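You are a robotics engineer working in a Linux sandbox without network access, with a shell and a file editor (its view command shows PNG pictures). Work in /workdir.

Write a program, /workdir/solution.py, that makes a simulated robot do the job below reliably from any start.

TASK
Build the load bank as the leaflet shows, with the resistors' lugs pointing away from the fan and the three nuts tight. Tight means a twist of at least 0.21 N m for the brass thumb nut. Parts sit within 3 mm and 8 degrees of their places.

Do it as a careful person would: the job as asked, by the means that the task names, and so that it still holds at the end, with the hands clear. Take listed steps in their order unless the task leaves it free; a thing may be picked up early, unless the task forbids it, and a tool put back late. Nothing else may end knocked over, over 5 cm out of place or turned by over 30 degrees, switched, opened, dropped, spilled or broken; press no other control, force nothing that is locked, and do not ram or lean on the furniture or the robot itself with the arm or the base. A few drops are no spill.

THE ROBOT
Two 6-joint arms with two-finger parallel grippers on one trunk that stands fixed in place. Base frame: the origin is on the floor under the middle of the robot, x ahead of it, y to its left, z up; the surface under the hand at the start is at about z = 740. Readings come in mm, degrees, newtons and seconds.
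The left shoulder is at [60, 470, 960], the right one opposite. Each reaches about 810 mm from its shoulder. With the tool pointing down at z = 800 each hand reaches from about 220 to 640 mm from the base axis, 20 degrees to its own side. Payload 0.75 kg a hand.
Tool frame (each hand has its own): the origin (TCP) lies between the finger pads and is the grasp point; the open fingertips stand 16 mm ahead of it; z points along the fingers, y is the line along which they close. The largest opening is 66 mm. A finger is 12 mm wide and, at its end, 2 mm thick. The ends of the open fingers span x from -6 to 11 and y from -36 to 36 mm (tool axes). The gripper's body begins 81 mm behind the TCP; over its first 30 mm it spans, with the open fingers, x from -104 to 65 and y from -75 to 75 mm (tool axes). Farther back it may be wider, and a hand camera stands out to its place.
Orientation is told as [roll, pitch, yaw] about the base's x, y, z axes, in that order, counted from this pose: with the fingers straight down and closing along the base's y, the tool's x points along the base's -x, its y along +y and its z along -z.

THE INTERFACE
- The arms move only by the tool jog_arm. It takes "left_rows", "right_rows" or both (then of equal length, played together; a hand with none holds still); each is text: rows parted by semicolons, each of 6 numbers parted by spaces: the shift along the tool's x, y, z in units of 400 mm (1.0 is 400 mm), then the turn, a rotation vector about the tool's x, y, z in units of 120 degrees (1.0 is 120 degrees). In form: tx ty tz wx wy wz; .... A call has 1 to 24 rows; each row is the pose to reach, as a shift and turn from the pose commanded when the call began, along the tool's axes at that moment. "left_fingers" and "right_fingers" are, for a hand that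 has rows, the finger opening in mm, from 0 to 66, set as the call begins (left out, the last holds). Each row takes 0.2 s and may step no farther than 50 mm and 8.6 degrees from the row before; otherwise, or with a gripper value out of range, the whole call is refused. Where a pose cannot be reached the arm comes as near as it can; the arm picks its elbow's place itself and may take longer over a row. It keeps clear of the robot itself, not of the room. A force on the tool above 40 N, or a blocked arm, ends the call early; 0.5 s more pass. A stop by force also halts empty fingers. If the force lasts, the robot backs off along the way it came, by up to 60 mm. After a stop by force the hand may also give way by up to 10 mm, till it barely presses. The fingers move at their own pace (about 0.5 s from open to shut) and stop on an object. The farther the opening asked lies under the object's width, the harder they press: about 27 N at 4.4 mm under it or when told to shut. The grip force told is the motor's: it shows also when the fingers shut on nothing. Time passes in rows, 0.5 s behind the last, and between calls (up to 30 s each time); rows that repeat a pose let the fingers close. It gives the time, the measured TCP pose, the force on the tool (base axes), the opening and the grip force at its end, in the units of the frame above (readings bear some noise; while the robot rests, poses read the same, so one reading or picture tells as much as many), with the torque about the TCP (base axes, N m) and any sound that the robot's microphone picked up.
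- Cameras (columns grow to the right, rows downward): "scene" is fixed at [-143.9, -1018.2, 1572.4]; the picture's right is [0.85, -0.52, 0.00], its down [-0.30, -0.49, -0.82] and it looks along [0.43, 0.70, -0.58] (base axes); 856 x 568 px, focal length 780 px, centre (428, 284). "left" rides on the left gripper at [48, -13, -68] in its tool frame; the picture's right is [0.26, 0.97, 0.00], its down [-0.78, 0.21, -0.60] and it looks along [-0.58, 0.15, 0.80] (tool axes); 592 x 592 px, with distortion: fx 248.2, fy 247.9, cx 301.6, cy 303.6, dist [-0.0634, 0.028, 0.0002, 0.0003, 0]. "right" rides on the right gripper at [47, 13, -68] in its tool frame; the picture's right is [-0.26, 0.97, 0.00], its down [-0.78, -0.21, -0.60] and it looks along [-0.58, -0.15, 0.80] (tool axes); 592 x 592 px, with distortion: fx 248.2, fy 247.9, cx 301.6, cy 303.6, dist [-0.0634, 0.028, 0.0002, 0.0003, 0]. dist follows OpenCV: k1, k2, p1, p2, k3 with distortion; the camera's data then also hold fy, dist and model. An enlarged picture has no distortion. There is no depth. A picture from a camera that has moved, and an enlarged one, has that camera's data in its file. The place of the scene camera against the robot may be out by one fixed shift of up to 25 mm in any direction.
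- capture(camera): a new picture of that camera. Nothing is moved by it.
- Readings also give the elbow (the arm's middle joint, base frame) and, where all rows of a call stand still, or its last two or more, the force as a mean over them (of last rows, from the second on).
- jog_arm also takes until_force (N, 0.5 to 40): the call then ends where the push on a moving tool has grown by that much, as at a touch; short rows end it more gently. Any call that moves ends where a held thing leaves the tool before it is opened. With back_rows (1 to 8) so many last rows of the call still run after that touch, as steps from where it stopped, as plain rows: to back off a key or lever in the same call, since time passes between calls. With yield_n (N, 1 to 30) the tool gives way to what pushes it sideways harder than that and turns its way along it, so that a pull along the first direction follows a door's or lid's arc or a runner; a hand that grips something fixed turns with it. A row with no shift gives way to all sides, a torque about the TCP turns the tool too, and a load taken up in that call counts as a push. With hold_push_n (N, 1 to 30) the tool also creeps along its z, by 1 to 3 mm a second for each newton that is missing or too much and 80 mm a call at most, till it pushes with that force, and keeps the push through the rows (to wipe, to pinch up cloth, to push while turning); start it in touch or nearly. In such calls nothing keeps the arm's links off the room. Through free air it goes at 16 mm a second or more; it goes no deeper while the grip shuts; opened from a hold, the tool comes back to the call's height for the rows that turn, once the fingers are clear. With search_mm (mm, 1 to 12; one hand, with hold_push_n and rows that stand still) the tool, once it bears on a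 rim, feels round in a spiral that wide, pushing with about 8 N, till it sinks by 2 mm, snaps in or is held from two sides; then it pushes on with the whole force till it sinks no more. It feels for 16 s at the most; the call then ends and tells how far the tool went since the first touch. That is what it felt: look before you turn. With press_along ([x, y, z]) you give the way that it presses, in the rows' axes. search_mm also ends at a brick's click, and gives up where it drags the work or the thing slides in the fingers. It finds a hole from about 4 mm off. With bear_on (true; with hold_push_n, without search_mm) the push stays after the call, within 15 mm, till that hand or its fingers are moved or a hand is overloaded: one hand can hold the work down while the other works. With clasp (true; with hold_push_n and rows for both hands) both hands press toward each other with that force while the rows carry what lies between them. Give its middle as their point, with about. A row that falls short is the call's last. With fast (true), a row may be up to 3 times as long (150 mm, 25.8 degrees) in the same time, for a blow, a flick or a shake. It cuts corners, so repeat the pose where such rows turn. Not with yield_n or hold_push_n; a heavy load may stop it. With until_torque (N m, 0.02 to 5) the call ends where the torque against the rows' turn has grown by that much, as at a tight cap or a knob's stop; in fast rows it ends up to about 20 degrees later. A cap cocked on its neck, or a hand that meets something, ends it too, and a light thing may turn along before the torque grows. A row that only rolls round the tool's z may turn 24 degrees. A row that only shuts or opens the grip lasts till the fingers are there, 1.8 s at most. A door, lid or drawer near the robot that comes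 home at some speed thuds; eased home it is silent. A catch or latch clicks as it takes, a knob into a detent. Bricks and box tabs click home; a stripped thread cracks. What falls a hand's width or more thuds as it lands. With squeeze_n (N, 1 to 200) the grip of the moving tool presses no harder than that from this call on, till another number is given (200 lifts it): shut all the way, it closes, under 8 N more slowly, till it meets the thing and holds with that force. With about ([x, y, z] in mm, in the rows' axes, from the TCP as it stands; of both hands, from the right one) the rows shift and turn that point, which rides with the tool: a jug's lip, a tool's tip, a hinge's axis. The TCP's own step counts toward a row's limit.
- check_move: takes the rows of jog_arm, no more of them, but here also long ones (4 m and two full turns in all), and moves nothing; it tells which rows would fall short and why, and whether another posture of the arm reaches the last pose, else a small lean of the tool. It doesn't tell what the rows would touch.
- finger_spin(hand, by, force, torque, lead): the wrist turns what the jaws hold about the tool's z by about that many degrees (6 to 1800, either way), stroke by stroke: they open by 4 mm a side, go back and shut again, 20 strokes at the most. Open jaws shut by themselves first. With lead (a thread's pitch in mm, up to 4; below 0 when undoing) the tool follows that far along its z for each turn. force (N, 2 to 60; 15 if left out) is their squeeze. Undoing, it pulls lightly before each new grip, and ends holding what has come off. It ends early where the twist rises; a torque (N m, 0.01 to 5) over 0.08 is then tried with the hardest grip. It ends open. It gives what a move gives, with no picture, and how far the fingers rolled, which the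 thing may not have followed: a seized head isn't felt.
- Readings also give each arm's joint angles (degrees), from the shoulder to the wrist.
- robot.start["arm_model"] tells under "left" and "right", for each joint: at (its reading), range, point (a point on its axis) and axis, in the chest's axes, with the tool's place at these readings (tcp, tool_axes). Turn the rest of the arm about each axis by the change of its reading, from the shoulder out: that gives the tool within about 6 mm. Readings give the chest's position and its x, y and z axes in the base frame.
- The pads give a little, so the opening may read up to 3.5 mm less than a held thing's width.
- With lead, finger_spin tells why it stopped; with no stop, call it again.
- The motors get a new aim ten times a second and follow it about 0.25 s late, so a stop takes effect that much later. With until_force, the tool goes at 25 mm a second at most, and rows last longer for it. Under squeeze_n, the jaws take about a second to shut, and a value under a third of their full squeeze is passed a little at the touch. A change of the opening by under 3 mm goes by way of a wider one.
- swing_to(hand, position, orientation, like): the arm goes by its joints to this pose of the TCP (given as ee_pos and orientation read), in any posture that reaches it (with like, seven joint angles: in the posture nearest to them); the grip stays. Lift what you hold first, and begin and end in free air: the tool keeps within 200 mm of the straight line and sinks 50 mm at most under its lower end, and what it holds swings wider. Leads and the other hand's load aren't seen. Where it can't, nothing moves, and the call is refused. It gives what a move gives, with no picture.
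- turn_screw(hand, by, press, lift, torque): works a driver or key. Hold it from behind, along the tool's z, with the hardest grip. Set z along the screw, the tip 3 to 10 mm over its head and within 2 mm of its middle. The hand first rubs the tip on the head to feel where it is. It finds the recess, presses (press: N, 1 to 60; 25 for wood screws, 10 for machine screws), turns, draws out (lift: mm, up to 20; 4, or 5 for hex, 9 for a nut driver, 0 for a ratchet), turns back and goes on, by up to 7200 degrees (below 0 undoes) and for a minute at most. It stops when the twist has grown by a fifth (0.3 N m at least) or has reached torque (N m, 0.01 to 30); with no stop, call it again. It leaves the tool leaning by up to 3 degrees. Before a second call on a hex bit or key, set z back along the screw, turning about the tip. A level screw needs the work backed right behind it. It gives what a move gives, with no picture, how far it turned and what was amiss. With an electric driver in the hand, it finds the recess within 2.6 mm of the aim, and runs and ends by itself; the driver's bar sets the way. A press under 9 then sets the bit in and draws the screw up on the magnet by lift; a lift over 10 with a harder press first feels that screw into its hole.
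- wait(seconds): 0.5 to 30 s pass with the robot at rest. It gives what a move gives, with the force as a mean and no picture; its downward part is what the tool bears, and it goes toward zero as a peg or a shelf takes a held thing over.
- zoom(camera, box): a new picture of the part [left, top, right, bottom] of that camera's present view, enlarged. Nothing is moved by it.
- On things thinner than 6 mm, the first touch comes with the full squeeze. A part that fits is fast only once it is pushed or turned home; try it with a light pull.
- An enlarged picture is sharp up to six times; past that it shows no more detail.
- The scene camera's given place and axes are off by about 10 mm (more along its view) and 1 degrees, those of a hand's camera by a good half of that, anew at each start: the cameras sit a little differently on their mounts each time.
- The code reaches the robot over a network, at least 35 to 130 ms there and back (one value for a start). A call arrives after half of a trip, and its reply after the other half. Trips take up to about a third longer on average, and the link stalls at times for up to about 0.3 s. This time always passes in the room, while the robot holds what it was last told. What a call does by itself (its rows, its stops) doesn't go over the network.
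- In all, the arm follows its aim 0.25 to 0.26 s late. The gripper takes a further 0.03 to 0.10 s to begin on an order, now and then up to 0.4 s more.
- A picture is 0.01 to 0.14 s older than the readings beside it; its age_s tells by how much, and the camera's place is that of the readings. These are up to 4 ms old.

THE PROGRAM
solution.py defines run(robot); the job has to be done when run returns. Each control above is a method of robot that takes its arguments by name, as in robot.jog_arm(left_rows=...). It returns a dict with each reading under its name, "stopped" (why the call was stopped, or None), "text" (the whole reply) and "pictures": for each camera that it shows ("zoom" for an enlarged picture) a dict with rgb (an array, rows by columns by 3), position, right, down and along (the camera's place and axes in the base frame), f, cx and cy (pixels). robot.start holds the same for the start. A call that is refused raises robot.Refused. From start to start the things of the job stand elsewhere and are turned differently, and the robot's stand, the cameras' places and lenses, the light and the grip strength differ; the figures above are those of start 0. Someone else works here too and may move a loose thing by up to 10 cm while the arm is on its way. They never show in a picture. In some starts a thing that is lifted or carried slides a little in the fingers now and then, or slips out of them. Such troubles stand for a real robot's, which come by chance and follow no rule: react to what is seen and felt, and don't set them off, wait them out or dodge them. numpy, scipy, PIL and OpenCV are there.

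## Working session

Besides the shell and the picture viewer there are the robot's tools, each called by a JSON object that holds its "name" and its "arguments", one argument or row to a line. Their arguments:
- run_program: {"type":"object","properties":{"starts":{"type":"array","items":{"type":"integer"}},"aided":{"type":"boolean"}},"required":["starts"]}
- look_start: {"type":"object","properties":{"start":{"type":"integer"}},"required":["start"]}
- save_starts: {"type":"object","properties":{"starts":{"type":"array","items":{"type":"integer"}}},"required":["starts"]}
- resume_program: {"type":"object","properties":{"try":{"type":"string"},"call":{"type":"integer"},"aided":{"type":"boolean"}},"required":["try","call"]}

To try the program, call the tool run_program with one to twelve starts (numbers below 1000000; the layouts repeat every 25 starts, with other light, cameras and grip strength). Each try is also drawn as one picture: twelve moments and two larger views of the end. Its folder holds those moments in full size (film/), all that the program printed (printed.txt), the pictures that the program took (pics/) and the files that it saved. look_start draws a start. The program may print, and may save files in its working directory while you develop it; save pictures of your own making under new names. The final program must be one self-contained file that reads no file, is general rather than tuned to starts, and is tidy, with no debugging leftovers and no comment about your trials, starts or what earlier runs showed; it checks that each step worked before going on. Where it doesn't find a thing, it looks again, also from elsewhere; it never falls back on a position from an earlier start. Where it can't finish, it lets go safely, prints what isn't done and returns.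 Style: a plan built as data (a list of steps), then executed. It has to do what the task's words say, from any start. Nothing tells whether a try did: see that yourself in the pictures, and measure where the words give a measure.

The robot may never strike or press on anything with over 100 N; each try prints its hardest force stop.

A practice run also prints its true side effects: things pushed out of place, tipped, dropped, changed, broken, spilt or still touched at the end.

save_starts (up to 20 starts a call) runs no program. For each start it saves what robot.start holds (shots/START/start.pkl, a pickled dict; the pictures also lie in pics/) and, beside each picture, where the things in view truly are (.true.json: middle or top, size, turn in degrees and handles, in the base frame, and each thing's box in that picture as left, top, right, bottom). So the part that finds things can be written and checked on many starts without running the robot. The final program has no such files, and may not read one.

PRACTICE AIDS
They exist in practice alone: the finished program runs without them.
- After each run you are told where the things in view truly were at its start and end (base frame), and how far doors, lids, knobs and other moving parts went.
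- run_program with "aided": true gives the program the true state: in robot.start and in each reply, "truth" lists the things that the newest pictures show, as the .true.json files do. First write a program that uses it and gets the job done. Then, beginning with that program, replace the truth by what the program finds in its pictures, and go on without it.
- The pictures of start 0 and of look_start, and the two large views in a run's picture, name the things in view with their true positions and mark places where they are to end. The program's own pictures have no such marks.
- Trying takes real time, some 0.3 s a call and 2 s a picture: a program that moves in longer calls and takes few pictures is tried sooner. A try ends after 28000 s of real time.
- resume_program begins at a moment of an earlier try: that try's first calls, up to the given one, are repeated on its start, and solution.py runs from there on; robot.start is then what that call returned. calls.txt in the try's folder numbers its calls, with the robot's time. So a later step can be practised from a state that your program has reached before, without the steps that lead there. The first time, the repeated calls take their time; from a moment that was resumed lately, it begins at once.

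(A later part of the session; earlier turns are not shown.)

```bash
cd /workdir; ls; wc -l src/*.py dev/logs.py; cat build.sh; ls runs | tail -20
```

```text
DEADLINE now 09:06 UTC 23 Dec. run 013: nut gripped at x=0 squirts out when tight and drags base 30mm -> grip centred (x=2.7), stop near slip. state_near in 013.
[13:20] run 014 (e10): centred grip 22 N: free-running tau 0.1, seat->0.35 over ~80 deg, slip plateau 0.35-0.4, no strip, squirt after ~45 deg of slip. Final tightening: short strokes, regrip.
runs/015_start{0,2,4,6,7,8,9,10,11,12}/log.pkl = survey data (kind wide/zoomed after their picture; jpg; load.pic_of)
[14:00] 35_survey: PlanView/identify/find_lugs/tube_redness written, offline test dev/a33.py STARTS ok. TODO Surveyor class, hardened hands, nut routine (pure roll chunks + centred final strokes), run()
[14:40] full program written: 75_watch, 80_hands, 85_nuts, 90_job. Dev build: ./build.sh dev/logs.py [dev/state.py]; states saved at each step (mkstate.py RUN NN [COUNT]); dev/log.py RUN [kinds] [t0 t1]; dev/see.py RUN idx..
build.sh
dev
pics
runs
shots
show_truth.py
solution.py
src
start0
   223 src/10_geom.py
   182 src/20_kit.py
   183 src/30_vision.py
   259 src/35_survey.py
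   398 src/40_arm.py
   197 src/50_plan.py
    57 src/60_steps.py
   138 src/70_cell.py
   141 src/75_watch.py
   204 src/80_hands.py
   131 src/85_nuts.py
   180 src/90_job.py
    44 dev/logs.py
  2337 total
#!/bin/bash
# build.sh [extra files]: src/*.py + extras -> solution.py
cd /workdir; cat src/*.py "$@" > solution.py && python3 -c "import ast;ast.parse(open('solution.py').read())" && wc -l solution.py
010_start1
010_start12
010_start3
010_start5
011_start1
011_start3
011_start5
012_start5
013_start5
014_start5
015_start0
015_start10
015_start11
015_start12
015_start2
015_start4
015_start6
015_start7
015_start8
015_start9
```

```bash
cd /workdir; cat src/00* src/10_geom.py src/20_kit.py src/30_vision.py 2>/dev/null
```

```text
import functools
import itertools

import cv2
import numpy as np
from scipy.spatial import ConvexHull
from scipy.spatial.transform import Rotation

# ======================================================================================
# Geometry. Millimetres and degrees; a pose is a 4 x 4 matrix, and most helpers also take
# stacks of them.
# ======================================================================================

X, Y, Z = np.eye(3)
inv = np.linalg.inv
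norm = np.linalg.norm


def dot(a, b):
    return np.einsum("...i,...i", a, b)


def unit(v):
    v = np.asarray(v, float)
    return v / np.maximum(norm(v, axis=-1, keepdims=True), 1e-12)


def shift(*p):
    """Pure translation, by three numbers or by (a stack of) vectors."""
    p = np.asarray(p[0] if len(p) == 1 else p, float)
    T = np.tile(np.eye(4), p.shape[:-1] + (1, 1))
    T[..., :3, 3] = p
    return T


def turn(axis, angle=1.0):
    """Pure rotation by the rotation vector axis * angle."""
    v = np.radians(np.asarray(angle, float)[..., None] * axis)
    T = np.tile(np.eye(4), v.shape[:-1] + (1, 1))
    T[..., :3, :3] = Rotation.from_rotvec(v.reshape(-1, 3)).as_matrix().reshape(v.shape + (3,))
    return T


def up(height, T):
    return shift(0, 0, height) @ T


def about(point, R):
    """The rotation R, made about a point."""
    return shift(point) @ R @ shift(-point)


def rotvec(T):
    return np.degrees(Rotation.from_matrix(T[..., :3, :3]).as_rotvec())


def place(T):
    return T[..., :3, 3]


def apply(T, points):
    return np.asarray(points, float) @ np.swapaxes(T[..., :3, :3], -1, -2) + (
        place(T) if T.ndim == 2 else place(T)[..., None, :])


def nudge(T, twist):
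    """T shifted by twist[:3] and turned about its own origin by twist[3:], in outer axes."""
    twist = np.asarray(twist, float)
    out = turn(twist[..., 3:]) @ T
    out[..., :3, 3] = place(T) + twist[..., :3]
    return out


def difference(A, B):
    """The twist that nudges B onto A."""
    return np.r_[place(A) - place(B), rotvec(A @ inv(B))]


def between(A, B, fractions):
    """Poses on the straight way from A to B."""
    return nudge(A, np.outer(fractions, difference(B, A)))


def carried(lever):
    """Takes a twist about a point to the same motion, told about that point plus the lever."""
    M = np.tile(np.eye(6), np.shape(lever)[:-1] + (1, 1))
    M[..., :3, 3:] = np.radians(np.cross(lever[..., None, :], np.eye(3)))
    return M


def both(R):
    """The rotation of a twist."""
    M = np.zeros(R.shape[:-2] + (6, 6))
    M[..., :3, :3] = M[..., 3:, 3:] = R[..., :3, :3]
    return M


def angle_between(a, b):
    return np.degrees(np.arccos(np.clip(dot(unit(a), unit(b)), -1, 1)))


def swing(a, b):
    """The shortest rotation that takes direction a to direction b."""
    return turn(unit(np.cross(a, b)), angle_between(a, b))


def heading(v):
    return np.degrees(np.arctan2(v[..., 1], v[..., 0]))


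def wrap(angle):
    return (angle + 180) % 360 - 180


class Hull:
    """A convex solid, kept as its corners and its faces' planes."""

    def __init__(self, corners):
        self.corners = np.asarray(corners, float)
        self.planes = np.unique(ConvexHull(self.corners).equations.round(5), axis=0)
        self.low, self.high = self.corners.min(0), self.corners.max(0)

    def distance(self, points):
        """Distance of the points from the solid (a lower bound; negative inside)."""
        return (points @ self.planes[:, :3].T + self.planes[:, 3]).max(-1)

    def hides(self, points, eye, grow):
        """Whether the solid, grown a little, lies between each point and the eye."""
        a = points @ self.planes[:, :3].T + self.planes[:, 3] - grow
        b = self.planes[:, :3] @ eye + self.planes[:, 3] - grow
        t = a / np.where(np.abs(a - b) < 1e-9, 1e-9, a - b)
        enter = np.where(a > 0, np.where(b > 0, 2, t), 0).max(-1)
        leave = np.where((a <= 0) & (b > 0), t, 1).min(-1)
        return enter < leave


def box(x0, x1, y0, y1, z0, z1):
    return Hull(list(itertools.product((x0, x1), (y0, y1), (z0, z1))))


def ring_points(r, z, n, x=0.0, y=0.0):
    t = np.arange(n) * 2 * np.pi / n
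    return np.c_[x + r * np.cos(t), y + r * np.sin(t), np.full(n, float(z))]


def drum(r, z0, z1, x=0.0, y=0.0, sides=16):
    return Hull(np.r_[ring_points(r, z0, sides, x, y), ring_points(r, z1, sides, x, y)])


# An edge sample is a row: point (3), tangent (3), direction of the brighter side (3, or 0).

def line(a, b, n, bright=(0, 0, 0)):
    a, b = np.asarray(a, float), np.asarray(b, float)
    t = (np.arange(n) + 0.5) / n
    return np.c_[a + np.outer(t, b - a), np.tile(unit(b - a), (n, 1)), np.tile(bright, (n, 1))]


def rim(r, z, n, bright=0, x=0.0, y=0.0):
    """A circle about z; bright is -1 where its inside is the brighter side, 1 for the outside."""
    out = ring_points(1, 0, n)
    return np.c_[ring_points(r, z, n, x, y), np.cross(Z, out), bright * out]


def outline(x0, x1, y0, y1, z, spacing):
    c = np.array([(x0, y0, z), (x1, y0, z), (x1, y1, z), (x0, y1, z)], float)
    return np.concatenate([line(a, b, max(3, int(norm(b - a) / spacing)))
                           for a, b in zip(c, np.roll(c, -1, 0))])


def box_edges(x0, x1, y0, y1, z0, z1, spacing):
    posts = [line((x, y, z0), (x, y, z1), max(2, int((z1 - z0) / spacing)))
             for x in (x0, x1) for y in (y0, y1)]
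    return np.concatenate(posts + [outline(x0, x1, y0, y1, z, spacing) for z in (z0, z1)])


def moved(T, edges):
    R = T[:3, :3].T
    return np.c_[apply(T, edges[:, :3]), edges[:, 3:6] @ R, edges[:, 6:9] @ R]


class Shape:
    """A rigid thing: convex solids, sharp edges, and tubes (x, y, r, z0, z1, samples) whose
    outline depends on where they are seen from."""

    def __init__(self, hulls, edges=(), tubes=(), spacing=6.0):
        self.hulls, self.tubes = list(hulls), tubes
        self.sharp = np.concatenate(edges) if len(edges) else np.zeros((0, 9))
        self.corners = np.concatenate([h.corners for h in self.hulls])
        self.low, self.high = self.corners.min(0), self.corners.max(0)
        self.middle = (self.low + self.high) / 2
        self.radius = norm(self.corners - self.middle, axis=1).max()
        self.points = np.concatenate([self.skin(h, spacing) for h in self.hulls])

    @staticmethod
    def skin(hull, spacing):
        """The corners, and points spread over the surface."""
        axes = [np.linspace(a, b, int(np.ceil((b - a) / spacing)) + 1)
                for a, b in zip(hull.low, hull.high)]
        grid = np.stack(np.meshgrid(*axes), -1).reshape(-1, 3)
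        depth = hull.distance(grid)
        return np.r_[hull.corners, grid[(depth < 0.01) & (depth > -0.6 * spacing)]]

    def distance(self, points):
        return np.min([h.distance(points) for h in self.hulls], axis=0)

    def hides(self, points, eye, grow):
        return np.any([h.hides(points, eye, grow) for h in self.hulls], axis=0)

    def edges(self, eye):
        """The edge samples that show from the eye (in the shape's own frame)."""
        found = [self.sharp]
        for x, y, r, z0, z1, n in self.tubes:
            away = eye[:2] - (x, y)
            if norm(away) > 1.2 * r:
                for side in (-1, 1):
                    a = np.arctan2(away[1], away[0]) + side * np.arccos(r / norm(away))
                    px, py = x + r * np.cos(a), y + r * np.sin(a)
                    found.append(line((px, py, z0), (px, py, z1), n))
        edges = np.concatenate(found)
        points = edges[:, :3].copy()
        for end in (self.low[2], self.high[2]):  # the mouth of a bore shows with its end face
            points[np.abs(points[:, 2] - end) < 1.4, 2] = end
        return edges[~self.hides(points, eye, -0.25)]


# ======================================================================================
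# The kit. Its frame has the origin on the board under the middle of the base; x points
# from the rods to the fan, z up. A part's frame stands at the middle of its underside.
# ======================================================================================

PLATE, ROD_TOP, ROD_X, ROD_Y, POCKET_X, POCKET_TOP = 10.0, 140.0, -25.0, (65, 0, -65), 41.1, 23.9
BOARD_X, BOARD_Y, TABLE = (-200, 150), (-390, 390), -8.0
FLANGE, BUSH_HEIGHT, TUBE_HEIGHT, BAR_HEIGHT, NUT_HEIGHT, HUB = 10.0, 17.0, 90.0, 6.0, 15.0, 5.0
LUG_Z = 9.8, 80.2

BUSH = Shape(
    [drum(15, 0, FLANGE, sides=24),
     Hull(np.r_[ring_points(9, FLANGE, 16), ring_points(9, 14, 16), ring_points(7.5, BUSH_HEIGHT, 16)])],
    [rim(15, 0, 48), rim(15, FLANGE, 48), rim(9, FLANGE, 16), rim(7.5, BUSH_HEIGHT, 20),
     rim(4.8, 0, 14), rim(3.5, 1.3, 12), rim(4.8, BUSH_HEIGHT, 10), rim(3.5, BUSH_HEIGHT - 1.3, 8)],
    [(0, 0, 15, 1, FLANGE - 1, 4), (0, 0, 9, FLANGE + 1, 14, 2)])
NUT = Shape(
    [drum(14, HUB, NUT_HEIGHT, sides=24), drum(8, 0, HUB)],
    [rim(14, HUB, 61), rim(14, NUT_HEIGHT, 61), rim(3.35, NUT_HEIGHT, 24), rim(8, 0, 20), rim(3.35, 0, 16)],
    [(0, 0, 14.2, HUB + 1, NUT_HEIGHT - 1, 5)])
TUBE = Shape(
    [drum(16, 0, TUBE_HEIGHT, sides=24)],
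    [rim(16, z, 44, -1) for z in (0, TUBE_HEIGHT)] + [rim(9.35, z, 30, 1) for z in (1, TUBE_HEIGHT - 1)]
    + [rim(16.1, z, 24) for z in (2.8, TUBE_HEIGHT - 2.8)]
    + [rim(16.6, z + side * 4.05, 24) for z in LUG_Z for side in (-1, 1)],
    [(0, 0, 16.2, 15, 75, 14)], spacing=8)
LUGS = Shape(TUBE.hulls + [box(16, 29, -1, 1, z - 3.9, z + 3.9) for z in LUG_Z],
             [box_edges(17.5, 29, -1, 1, z - 3.9, z + 3.9, 3.5) for z in LUG_Z], spacing=900)
RESISTOR = Shape(LUGS.hulls, [TUBE.sharp, LUGS.sharp], TUBE.tubes, spacing=8)
FAN = Shape([box(-12.5, 12.5, -30, 30, 0, 60)], [box_edges(-12.5, 12.5, -30, 30, 0, 60, 3)])
BAR = Shape(
    [box(-17, 17, -88, 88, 0, BAR_HEIGHT)],
    [box_edges(-17, 17, -88, 88, 0, BAR_HEIGHT, 5)] + [rim(4, BAR_HEIGHT, 20, y=y) for y in ROD_Y])

POCKET = [box(23.6, 58.6, s * 30.6, s * 35.1, PLATE, POCKET_TOP) for s in (-1, 1)] + [
    box(x, x + 4.4, -35.1, 35.1, PLATE, POCKET_TOP) for x in (23.6, 54.2)]
BASE = Shape(
    [box(-65, 65, -105, 105, 0, PLATE)] + POCKET
    + [Hull(np.r_[ring_points(3, PLATE, 8, ROD_X, y), ring_points(3, ROD_TOP - 1.5, 8, ROD_X, y),
                  ring_points(2, ROD_TOP, 8, ROD_X, y)]) for y in ROD_Y],
    [outline(-64.6, 64.6, -104.5, 104.5, PLATE, 6), outline(28, 54.2, -30.6, 30.6, PLATE, 8)]
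    + [outline(23.6, 58.6, -35.1, 35.1, z, 6) for z in (PLATE, POCKET_TOP)]
    + [rim(2, ROD_TOP, 10, x=ROD_X, y=y) for y in ROD_Y],
    [(ROD_X, y, r, z0, z1, n) for y in ROD_Y for r, z0, z1, n in ((3, 14, 118, 14), (2.9, 121, 138, 8))])
RODS_ALONE = Shape(BASE.hulls[1:], spacing=900)
BOARD = Shape([box(*BOARD_X, *BOARD_Y, TABLE, 0)], [outline(*BOARD_X, *BOARD_Y, 0, 14)], spacing=900)
KIT = Shape(BASE.hulls + BOARD.hulls, [BASE.sharp, BOARD.sharp], BASE.tubes, spacing=900)
PEGS = Shape([drum(9, 0, 13, -25, y, sides=8) for y in (200, 280, -200)]
             + [drum(3.5, 0, 13, -125, y, sides=6) for y in (180, 240, 300)]
             + [drum(16, 0, 9, -125, y, sides=12) for y in (-180, -240, -300)]
             + [box(49, 101, y - 4, y + 4, 0, 12) for y in (217, 283)])
ROOM = Shape([box(-235, 900, -900, 900, -60, TABLE), BOARD.hulls[0],
              Hull([(x, y, z) for x, z in ((183, TABLE), (265, 300), (900, TABLE), (900, 300))
                    for y in (-420, 420)])], spacing=2000)

# The hand, in its tool frame. GRIP is the middle between the fingertips.
# Its camera sees best along CLEAR_VIEW, past the fingertips.
DOWN, GRIP, OPEN = np.diag([-1.0, 1, -1, 1]), np.array([2.7, 0, 15.5]), 66.0
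CLEAR_VIEW = unit((-0.3, 0, 1))


def finger_edges(width):
    """The straight edges that outline the fingers in their hand's camera (tool frame)."""
    edges = []
    for s in (-1, 1):
        y = s * width / 2
        edges += [line((7.64, y + s * 1.99, 16.25), (13.97, y + s * 15.63, -15), 20),
                  line((7.64, y, 16.25), (-2.23, y, 16.25), 10),
                  line((-2.23, y, 16.25), (-13.38, y + s * 3.09, -15), 20)]
    return edges


def finger_hulls(width):
    section = [(16.25, -2.3, 7.7, 0, 2), (-15, -13.4, 14, 3.1, 15.7), (-36, -21, 25, 5, 25),
               (-52, -27, 25, 6.6, 28), (-80, -25, 16, 9, 28)]
    return [Hull([(x, s * (width / 2 + y), z) for z, x0, x1, y0, y1 in part
                  for x in (x0, x1) for y in (y0, y1)])
            for s in (-1, 1) for part in (section[:2], section[1:])]


def fingers(width):
    return Shape(finger_hulls(width), finger_edges(width), spacing=900)


@functools.lru_cache(maxsize=None)
def hand_shape(width, camera_y):
    """Fingers, rail, wrist, the camera on its stalk and the bracket opposite (tool frame)."""
    return Shape(finger_hulls(width) + [
        box(-30, 21, -78, 78, -108, -76), box(-35, 35, -35, 35, -225, -106),
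        box(40, 69, camera_y - 15, camera_y + 15, -92, -59),
        box(19, 45, camera_y - 8, camera_y + 8, -100, -76),
        box(-108, -52, -27, 27, -149, -91), box(-55, -28, -16, 16, -137, -104)], spacing=900)


FOREARM_SHAPE = Shape([box(-300, 25, -36, 36, -36, 36)], spacing=900)


class Kind:
    """A sort of part: how many the kit has, its shape, the share of its edges that shows when it
    is plainly seen, the ways in which it can be held and those in which it rests. A hold is
    (point, headings of the hand, width there, cost)."""

    def __init__(self, name, count, shape, plain, holds, rests):
        self.name, self.count, self.shape, self.plain, self.rests = name, count, shape, plain, rests
        leans = np.arange(-180, 180, 7.5)
        table = [(shift(point) @ turn(Z, yaw) @ turn(Y, leans) @ DOWN @ shift(-GRIP), width, cost)
                 for point, yaws, width, cost in holds for yaw in yaws]
        self.grasps = np.concatenate([row[0] for row in table])
        self.widths, self.costs = (np.repeat([row[k] for row in table], len(leans)) for k in (1, 2))

    def usable(self):
        """The grasps in which the hand touches the part with its fingertips alone."""
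        usable = np.ones(len(self.grasps), bool)
        for width in set(self.widths):
            chosen = self.widths == width
            points = apply(inv(self.grasps[chosen]), self.shape.points)
            depth = [hull.distance(points).min(1) for hull in hand_shape(round(width + 7), 0).hulls]
            usable[chosen] = np.min(depth, 0) > 2.3
        return usable


AROUND = range(0, 360, 15)
UPRIGHT = np.eye(4)


def lying(shape, radius):
    return shift(0, 0, radius) @ turn(X, 90) @ shift(0, 0, -shape.middle[2])


def inverted(shape):
    return shift(0, 0, 2 * shape.middle[2]) @ turn(X, 180)


KINDS = {kind.name: kind for kind in [
    Kind("fan", 1, FAN, 0.58, [((0, y, z), (90, 270), 25, abs(y) / 40 + abs(z - 42) / 40)
                               for y in (0, -17, 17) for z in (42, 18)]
         + [((0, 0, z), (0, 180), 60, 3) for z in (42, 18)],
         [UPRIGHT, shift(0, 0, 12.5) @ turn(Y, 90) @ shift(0, 0, -30)]),
    Kind("tie bar", 1, BAR, 0.75, [((0, y, z), (90, 270), 34, abs(y) / 25 + z / 10)
                                   for y in (0, -16, 16, -48, 48, -58, 58) for z in (2.5, 4.7)], [UPRIGHT]),
    Kind("bush", 6, BUSH, 0.74, [((0, 0, 5), AROUND, 30, 0)], [UPRIGHT, inverted(BUSH), lying(BUSH, 15)]),
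    Kind("nut", 3, NUT, 0.58, [((0, 0, 8.5), AROUND, 28, 0)], [UPRIGHT, inverted(NUT), lying(NUT, 14)]),
    Kind("resistor", 3, RESISTOR, 0.58,
         [((0, 0, z), [yaw for yaw in AROUND if abs(wrap(2 * yaw)) <= 90], 32, 0) for z in (18, 72)],
         [UPRIGHT, lying(RESISTOR, 16.5)])]}


class Thing:
    """A part and where it was last seen; once it is built in, `step` tells by which step. Of a
    resistor, `lugs` tells how plainly they were seen and `tints` what colour it showed."""

    def __init__(self, kind, pose):
        self.kind, self.pose, self.step = kind, pose, None
        self.lugs, self.tints = -1.0, [(0.0, 0.05)]

    @property
    def shape(self):
        return self.kind.shape

    @property
    def middle(self):
        return apply(self.pose, self.shape.middle)

    @property
    def corners(self):
        return apply(self.pose, self.shape.corners)

    @property
    def redness(self):
        """Below nought for a green tube, about nought for a black and above for a brown one."""
        red, squareness = np.array(self.tints).T
        return np.sum(red * squareness ** 3) / np.sum(squareness ** 4)

    @property
    def rise(self):
        """How far it has to be lifted to come free: off the ground, or off a rod as well."""
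        rods = np.array([(ROD_X, y, z) for y in ROD_Y for z in np.arange(PLATE, ROD_TOP, 3)])
        threaded = self.shape.hulls[0].distance(apply(inv(self.pose), rods)).min() < -1
        return max(45.0, threaded * (ROD_TOP + 14 - self.corners[:, 2].min()))


# ======================================================================================
# Vision: shapes are fitted to the edges in a picture.
# ======================================================================================

ROUGH, FINE = (28, 22, 16, 12, 8, 6, 4), (2.5, 1.6, 1.0, 0.6, 0.4, 0.4)


def information(*sigmas):
    return np.diag(1 / np.square(np.array(sigmas, float)))


class Picture:
    """A picture with its camera's lens and the best known pose of that camera."""

    def __init__(self, data, pose):
        self.rgb, self.pose = np.asarray(data["rgb"], np.uint8), pose
        self.focal = np.array([data["f"], data.get("fy", data["f"])], float)
        self.centre = np.array([data["cx"], data["cy"]], float) - 0.5
        self.distortion = data.get("dist")
        self.size = np.array(self.rgb.shape[1::-1])
        self.lab = cv2.cvtColor(self.rgb.astype(np.float32) / 255, cv2.COLOR_RGB2Lab)
        self.blockers = []
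        self.blurred = {}

    @property
    def eye(self):
        return place(self.pose)

    def project(self, points):
        local = (points - self.eye) @ self.pose[:3, :3]
        u = local[..., :2] / np.maximum(local[..., 2:], 1e-3)
        if self.distortion is not None:
            k1, k2, p1, p2, k3 = self.distortion
            a, b = u[..., :1], u[..., 1:]
            r2 = np.minimum(a * a + b * b, 9)
            u = u * (1 + r2 * (k1 + r2 * (k2 + r2 * k3))) + np.concatenate(
                [2 * p1 * a * b + p2 * (r2 + 2 * a * a), p1 * (r2 + 2 * b * b) + 2 * p2 * a * b], -1)
        return np.clip(u * self.focal + self.centre, -3e4, 3e4)

    def shows(self, points, border=4):
        """Whether the points are inside the frame and behind none of the known blockers."""
        u = self.project(points)
        seen = np.all((u > border) & (u < self.size - 1 - border), -1)
        for shape, T, grow in self.blockers:
            back = inv(T)
            local, eye = apply(back, points), apply(back, self.eye)
            rays = unit(local - eye)
            near = seen & (norm(np.cross(shape.middle - eye, rays), axis=-1) < shape.radius + grow)
            if near.any():
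                seen[near] = ~shape.hides(local[near], eye, grow)
        return seen

    def scale(self, point):
        """Pixels per millimetre at a point."""
        return self.focal[0] / max(30.0, (point - self.eye) @ self.pose[:3, 2])

    def smooth(self, sigma):
        level = max(0, int(round(2 * np.log2(max(sigma, 0.7) / 0.7))))
        if level not in self.blurred:
            self.blurred[level] = cv2.GaussianBlur(self.lab, (0, 0), 0.7 * 2 ** (level / 2))
        return self.blurred[level]

    def edges(self, shape, T):
        """The shape's visible edge samples: points, pixels, normals in the picture and the
        side of those that is brighter."""
        edges = moved(T, shape.edges(apply(inv(T), self.eye)))
        edges = edges[self.shows(edges[:, :3])]
        points = edges[:, :3]
        u = self.project(points)
        normals = unit(self.project(points + 0.01 * edges[:, 3:6]) - u)[:, ::-1] * (1, -1)
        bright = np.sign(np.sum((self.project(points + 0.01 * edges[:, 6:9]) - u) * normals, 1))
        return points, u, normals, bright


def sample(image, u, interpolation=cv2.INTER_LINEAR):
    """The image's values at a stack of pixels."""
    flat = np.asarray(u, np.float32).reshape(-1, 2)
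    rows = np.resize(flat, (-(-len(flat) // 512), 512, 2))
    values = cv2.remap(image, rows, None, interpolation, borderMode=cv2.BORDER_REPLICATE)
    return values.reshape((-1,) + image.shape[2:])[:len(flat)].reshape(u.shape[:-1] + image.shape[2:])


def match_edges(picture, u, normals, bright, reach):
    """For each sample, the offset of the likeliest edge along its normal, and its contrast."""
    pitch = max(1.0, reach / 8)
    offsets = np.arange(-int(reach / pitch) - 2, int(reach / pitch) + 3) * pitch
    along = normals[:, ::-1] * (1, -1)
    grid = (u[:, None, None] + offsets[:, None, None] * normals[:, None, None]
            + np.array([-1.5, 0, 1.5])[:, None] * pitch * along[:, None, None])
    profile = sample(picture.smooth(0.7 * pitch), grid).mean(2)
    step = profile[:, 2:] - profile[:, :-2]
    contrast = norm(step, axis=2) * np.where(step[..., 0] * bright[:, None] < 0, 0.15, 1)
    before, here, after = contrast[:, :-2], contrast[:, 1:-1], contrast[:, 2:]
    offsets = offsets[2:-2]
    peaks = np.where((here >= after) & (here > before), here, 0)
    k = np.argmax(np.sqrt(peaks) * np.exp(-0.5 * (offsets / (0.6 * reach)) ** 2), 1)
    i = np.arange(len(u))
    bend = np.minimum(before[i, k] - 2 * here[i, k] + after[i, k], -1e-6)
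    fine = np.clip(0.5 * (before[i, k] - after[i, k]) / bend, -0.5, 0.5)
    return offsets[k] + fine * pitch, peaks[i, k]


class Fit:
    """A fitted pose, what the picture alone tells about it (as an information matrix and the
    pull that goes with it), and the share and number of edge samples that were found."""

    def __init__(self, pose, info=np.zeros((6, 6)), pull=np.zeros(6), quality=0.0, count=0):
        self.pose, self.info, self.pull, self.quality, self.count = pose, info, pull, quality, count


def fit_shape(views, T, expected, prior, reaches=FINE):
    """Fits one pose to the views, which are (picture, shape) pairs. It begins at T and is
    held toward the expected pose by the prior information."""
    result = Fit(T)
    for reach in reaches:
        rows = [r for r in (edge_equations(*view, T, reach) for view in views) if r is not None]
        if not rows:
            return Fit(T)
        rows = np.concatenate(rows)
        J, (offset, weight, spread, variance, slack) = rows[:, :6], rows[:, 6:].T
        twist = np.zeros(6)
        for width in (3, 1.5, 1, 1):
            w = weight / (1 + ((offset - J @ twist) / (width * spread)) ** 2) / variance
            info = J.T @ (w[:, None] * J)
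            twist = np.linalg.solve(info + prior, J.T @ (w * offset) + prior @ difference(expected, T))
        T = nudge(T, twist)
        left = offset - J @ twist
        found = weight * (np.abs(left) < slack)
        result = Fit(T, info, J.T @ (w * left), found.mean(), found.sum())
    return result


def edge_equations(picture, shape, T, reach):
    """One row for each edge sample: how it moves with the pose, how far off the picture has
    it, its weight, the spread and variance of that offset, and what still counts as a hit."""
    points, u, normals, bright = picture.edges(shape, T)
    if len(points) < 12:
        return None
    scale = picture.scale(points.mean(0))
    reach = max(3.0, reach * scale)
    offset, contrast = match_edges(picture, u, normals, bright, reach)
    slope = np.stack([np.sum((picture.project(points + 0.01 * a) - u) * normals, 1) / 0.01
                      for a in (X, Y, Z)], 1)
    noise = max(0.5, reach / 5), (0.3 + 0.05 * scale) ** 2 * max(1, len(u) / 30), 0.8 + 0.15 * scale
    return np.c_[slope, np.radians(np.cross(points - place(T), slope)), offset,
                 np.clip((contrast - 1.2) / 4, 0, 1), np.tile(noise, (len(u), 1))]


def scan(picture, shape, poses, reach, grain, axes=(X, Y)):
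    """Slides each pose along two axes by up to reach, in steps of grain (mm). Gives the best
    (score, pose) of each, the best first."""
    pitch = max(1.0, 0.8 * grain * picture.scale(apply(poses[0], shape.middle)))
    gradient = [cv2.Sobel(picture.smooth(0.7 * pitch), -1, *order) * (pitch / 4)
                for order in ((1, 0), (0, 1))]
    n = int(reach / grain)
    steps = np.mgrid[-n:n + 1, -n:n + 1].reshape(2, -1).T * grain
    steps = steps[norm(steps, axis=1) <= (n + 0.5) * grain] @ np.array(axes)
    results = []
    for T in poses:
        points, u, normals, bright = picture.edges(shape, T)
        if len(points) < 12:
            continue
        keep = np.linspace(0, len(u) - 1, min(len(u), 110)).astype(int)
        nx, ny = normals[keep, :1].astype(np.float32), normals[keep, 1:].astype(np.float32)
        u = picture.project(points[keep] + steps[:, None])
        gx, gy = (sample(g, u, cv2.INTER_NEAREST) for g in gradient)
        across, along = gx * nx + gy * ny, gx * ny - gy * nx
        response = norm(across, axis=2) * np.where(across[..., 0] * bright[keep] < 0, 0.15, 1)
        scores = np.tanh(np.maximum(response - norm(along, axis=2), 0) / 6).mean(1)
        best = np.argmax(scores - 0.03 * (norm(steps, axis=1) / (reach + 1)) ** 2)
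        results.append((scores[best], shift(steps[best]) @ T))
    return sorted(results, key=lambda r: -r[0])


def find_shape(picture, shape, guesses, reach, prior, axes=(X, Y), tries=4):
    """The best fit of a shape that lies within reach (mm) of one of the guessed poses."""
    grain = max(0.6, reach / 14)
    reaches = tuple(r for r in ROUGH + FINE if r < 2.6 * grain)
    fits = [fit_shape([(picture, shape)], T, T, prior, reaches)
            for _, T in scan(picture, shape, guesses, reach, grain, axes)[:tries]]
    return max(fits, key=lambda fit: fit.quality, default=Fit(guesses[0]))
```

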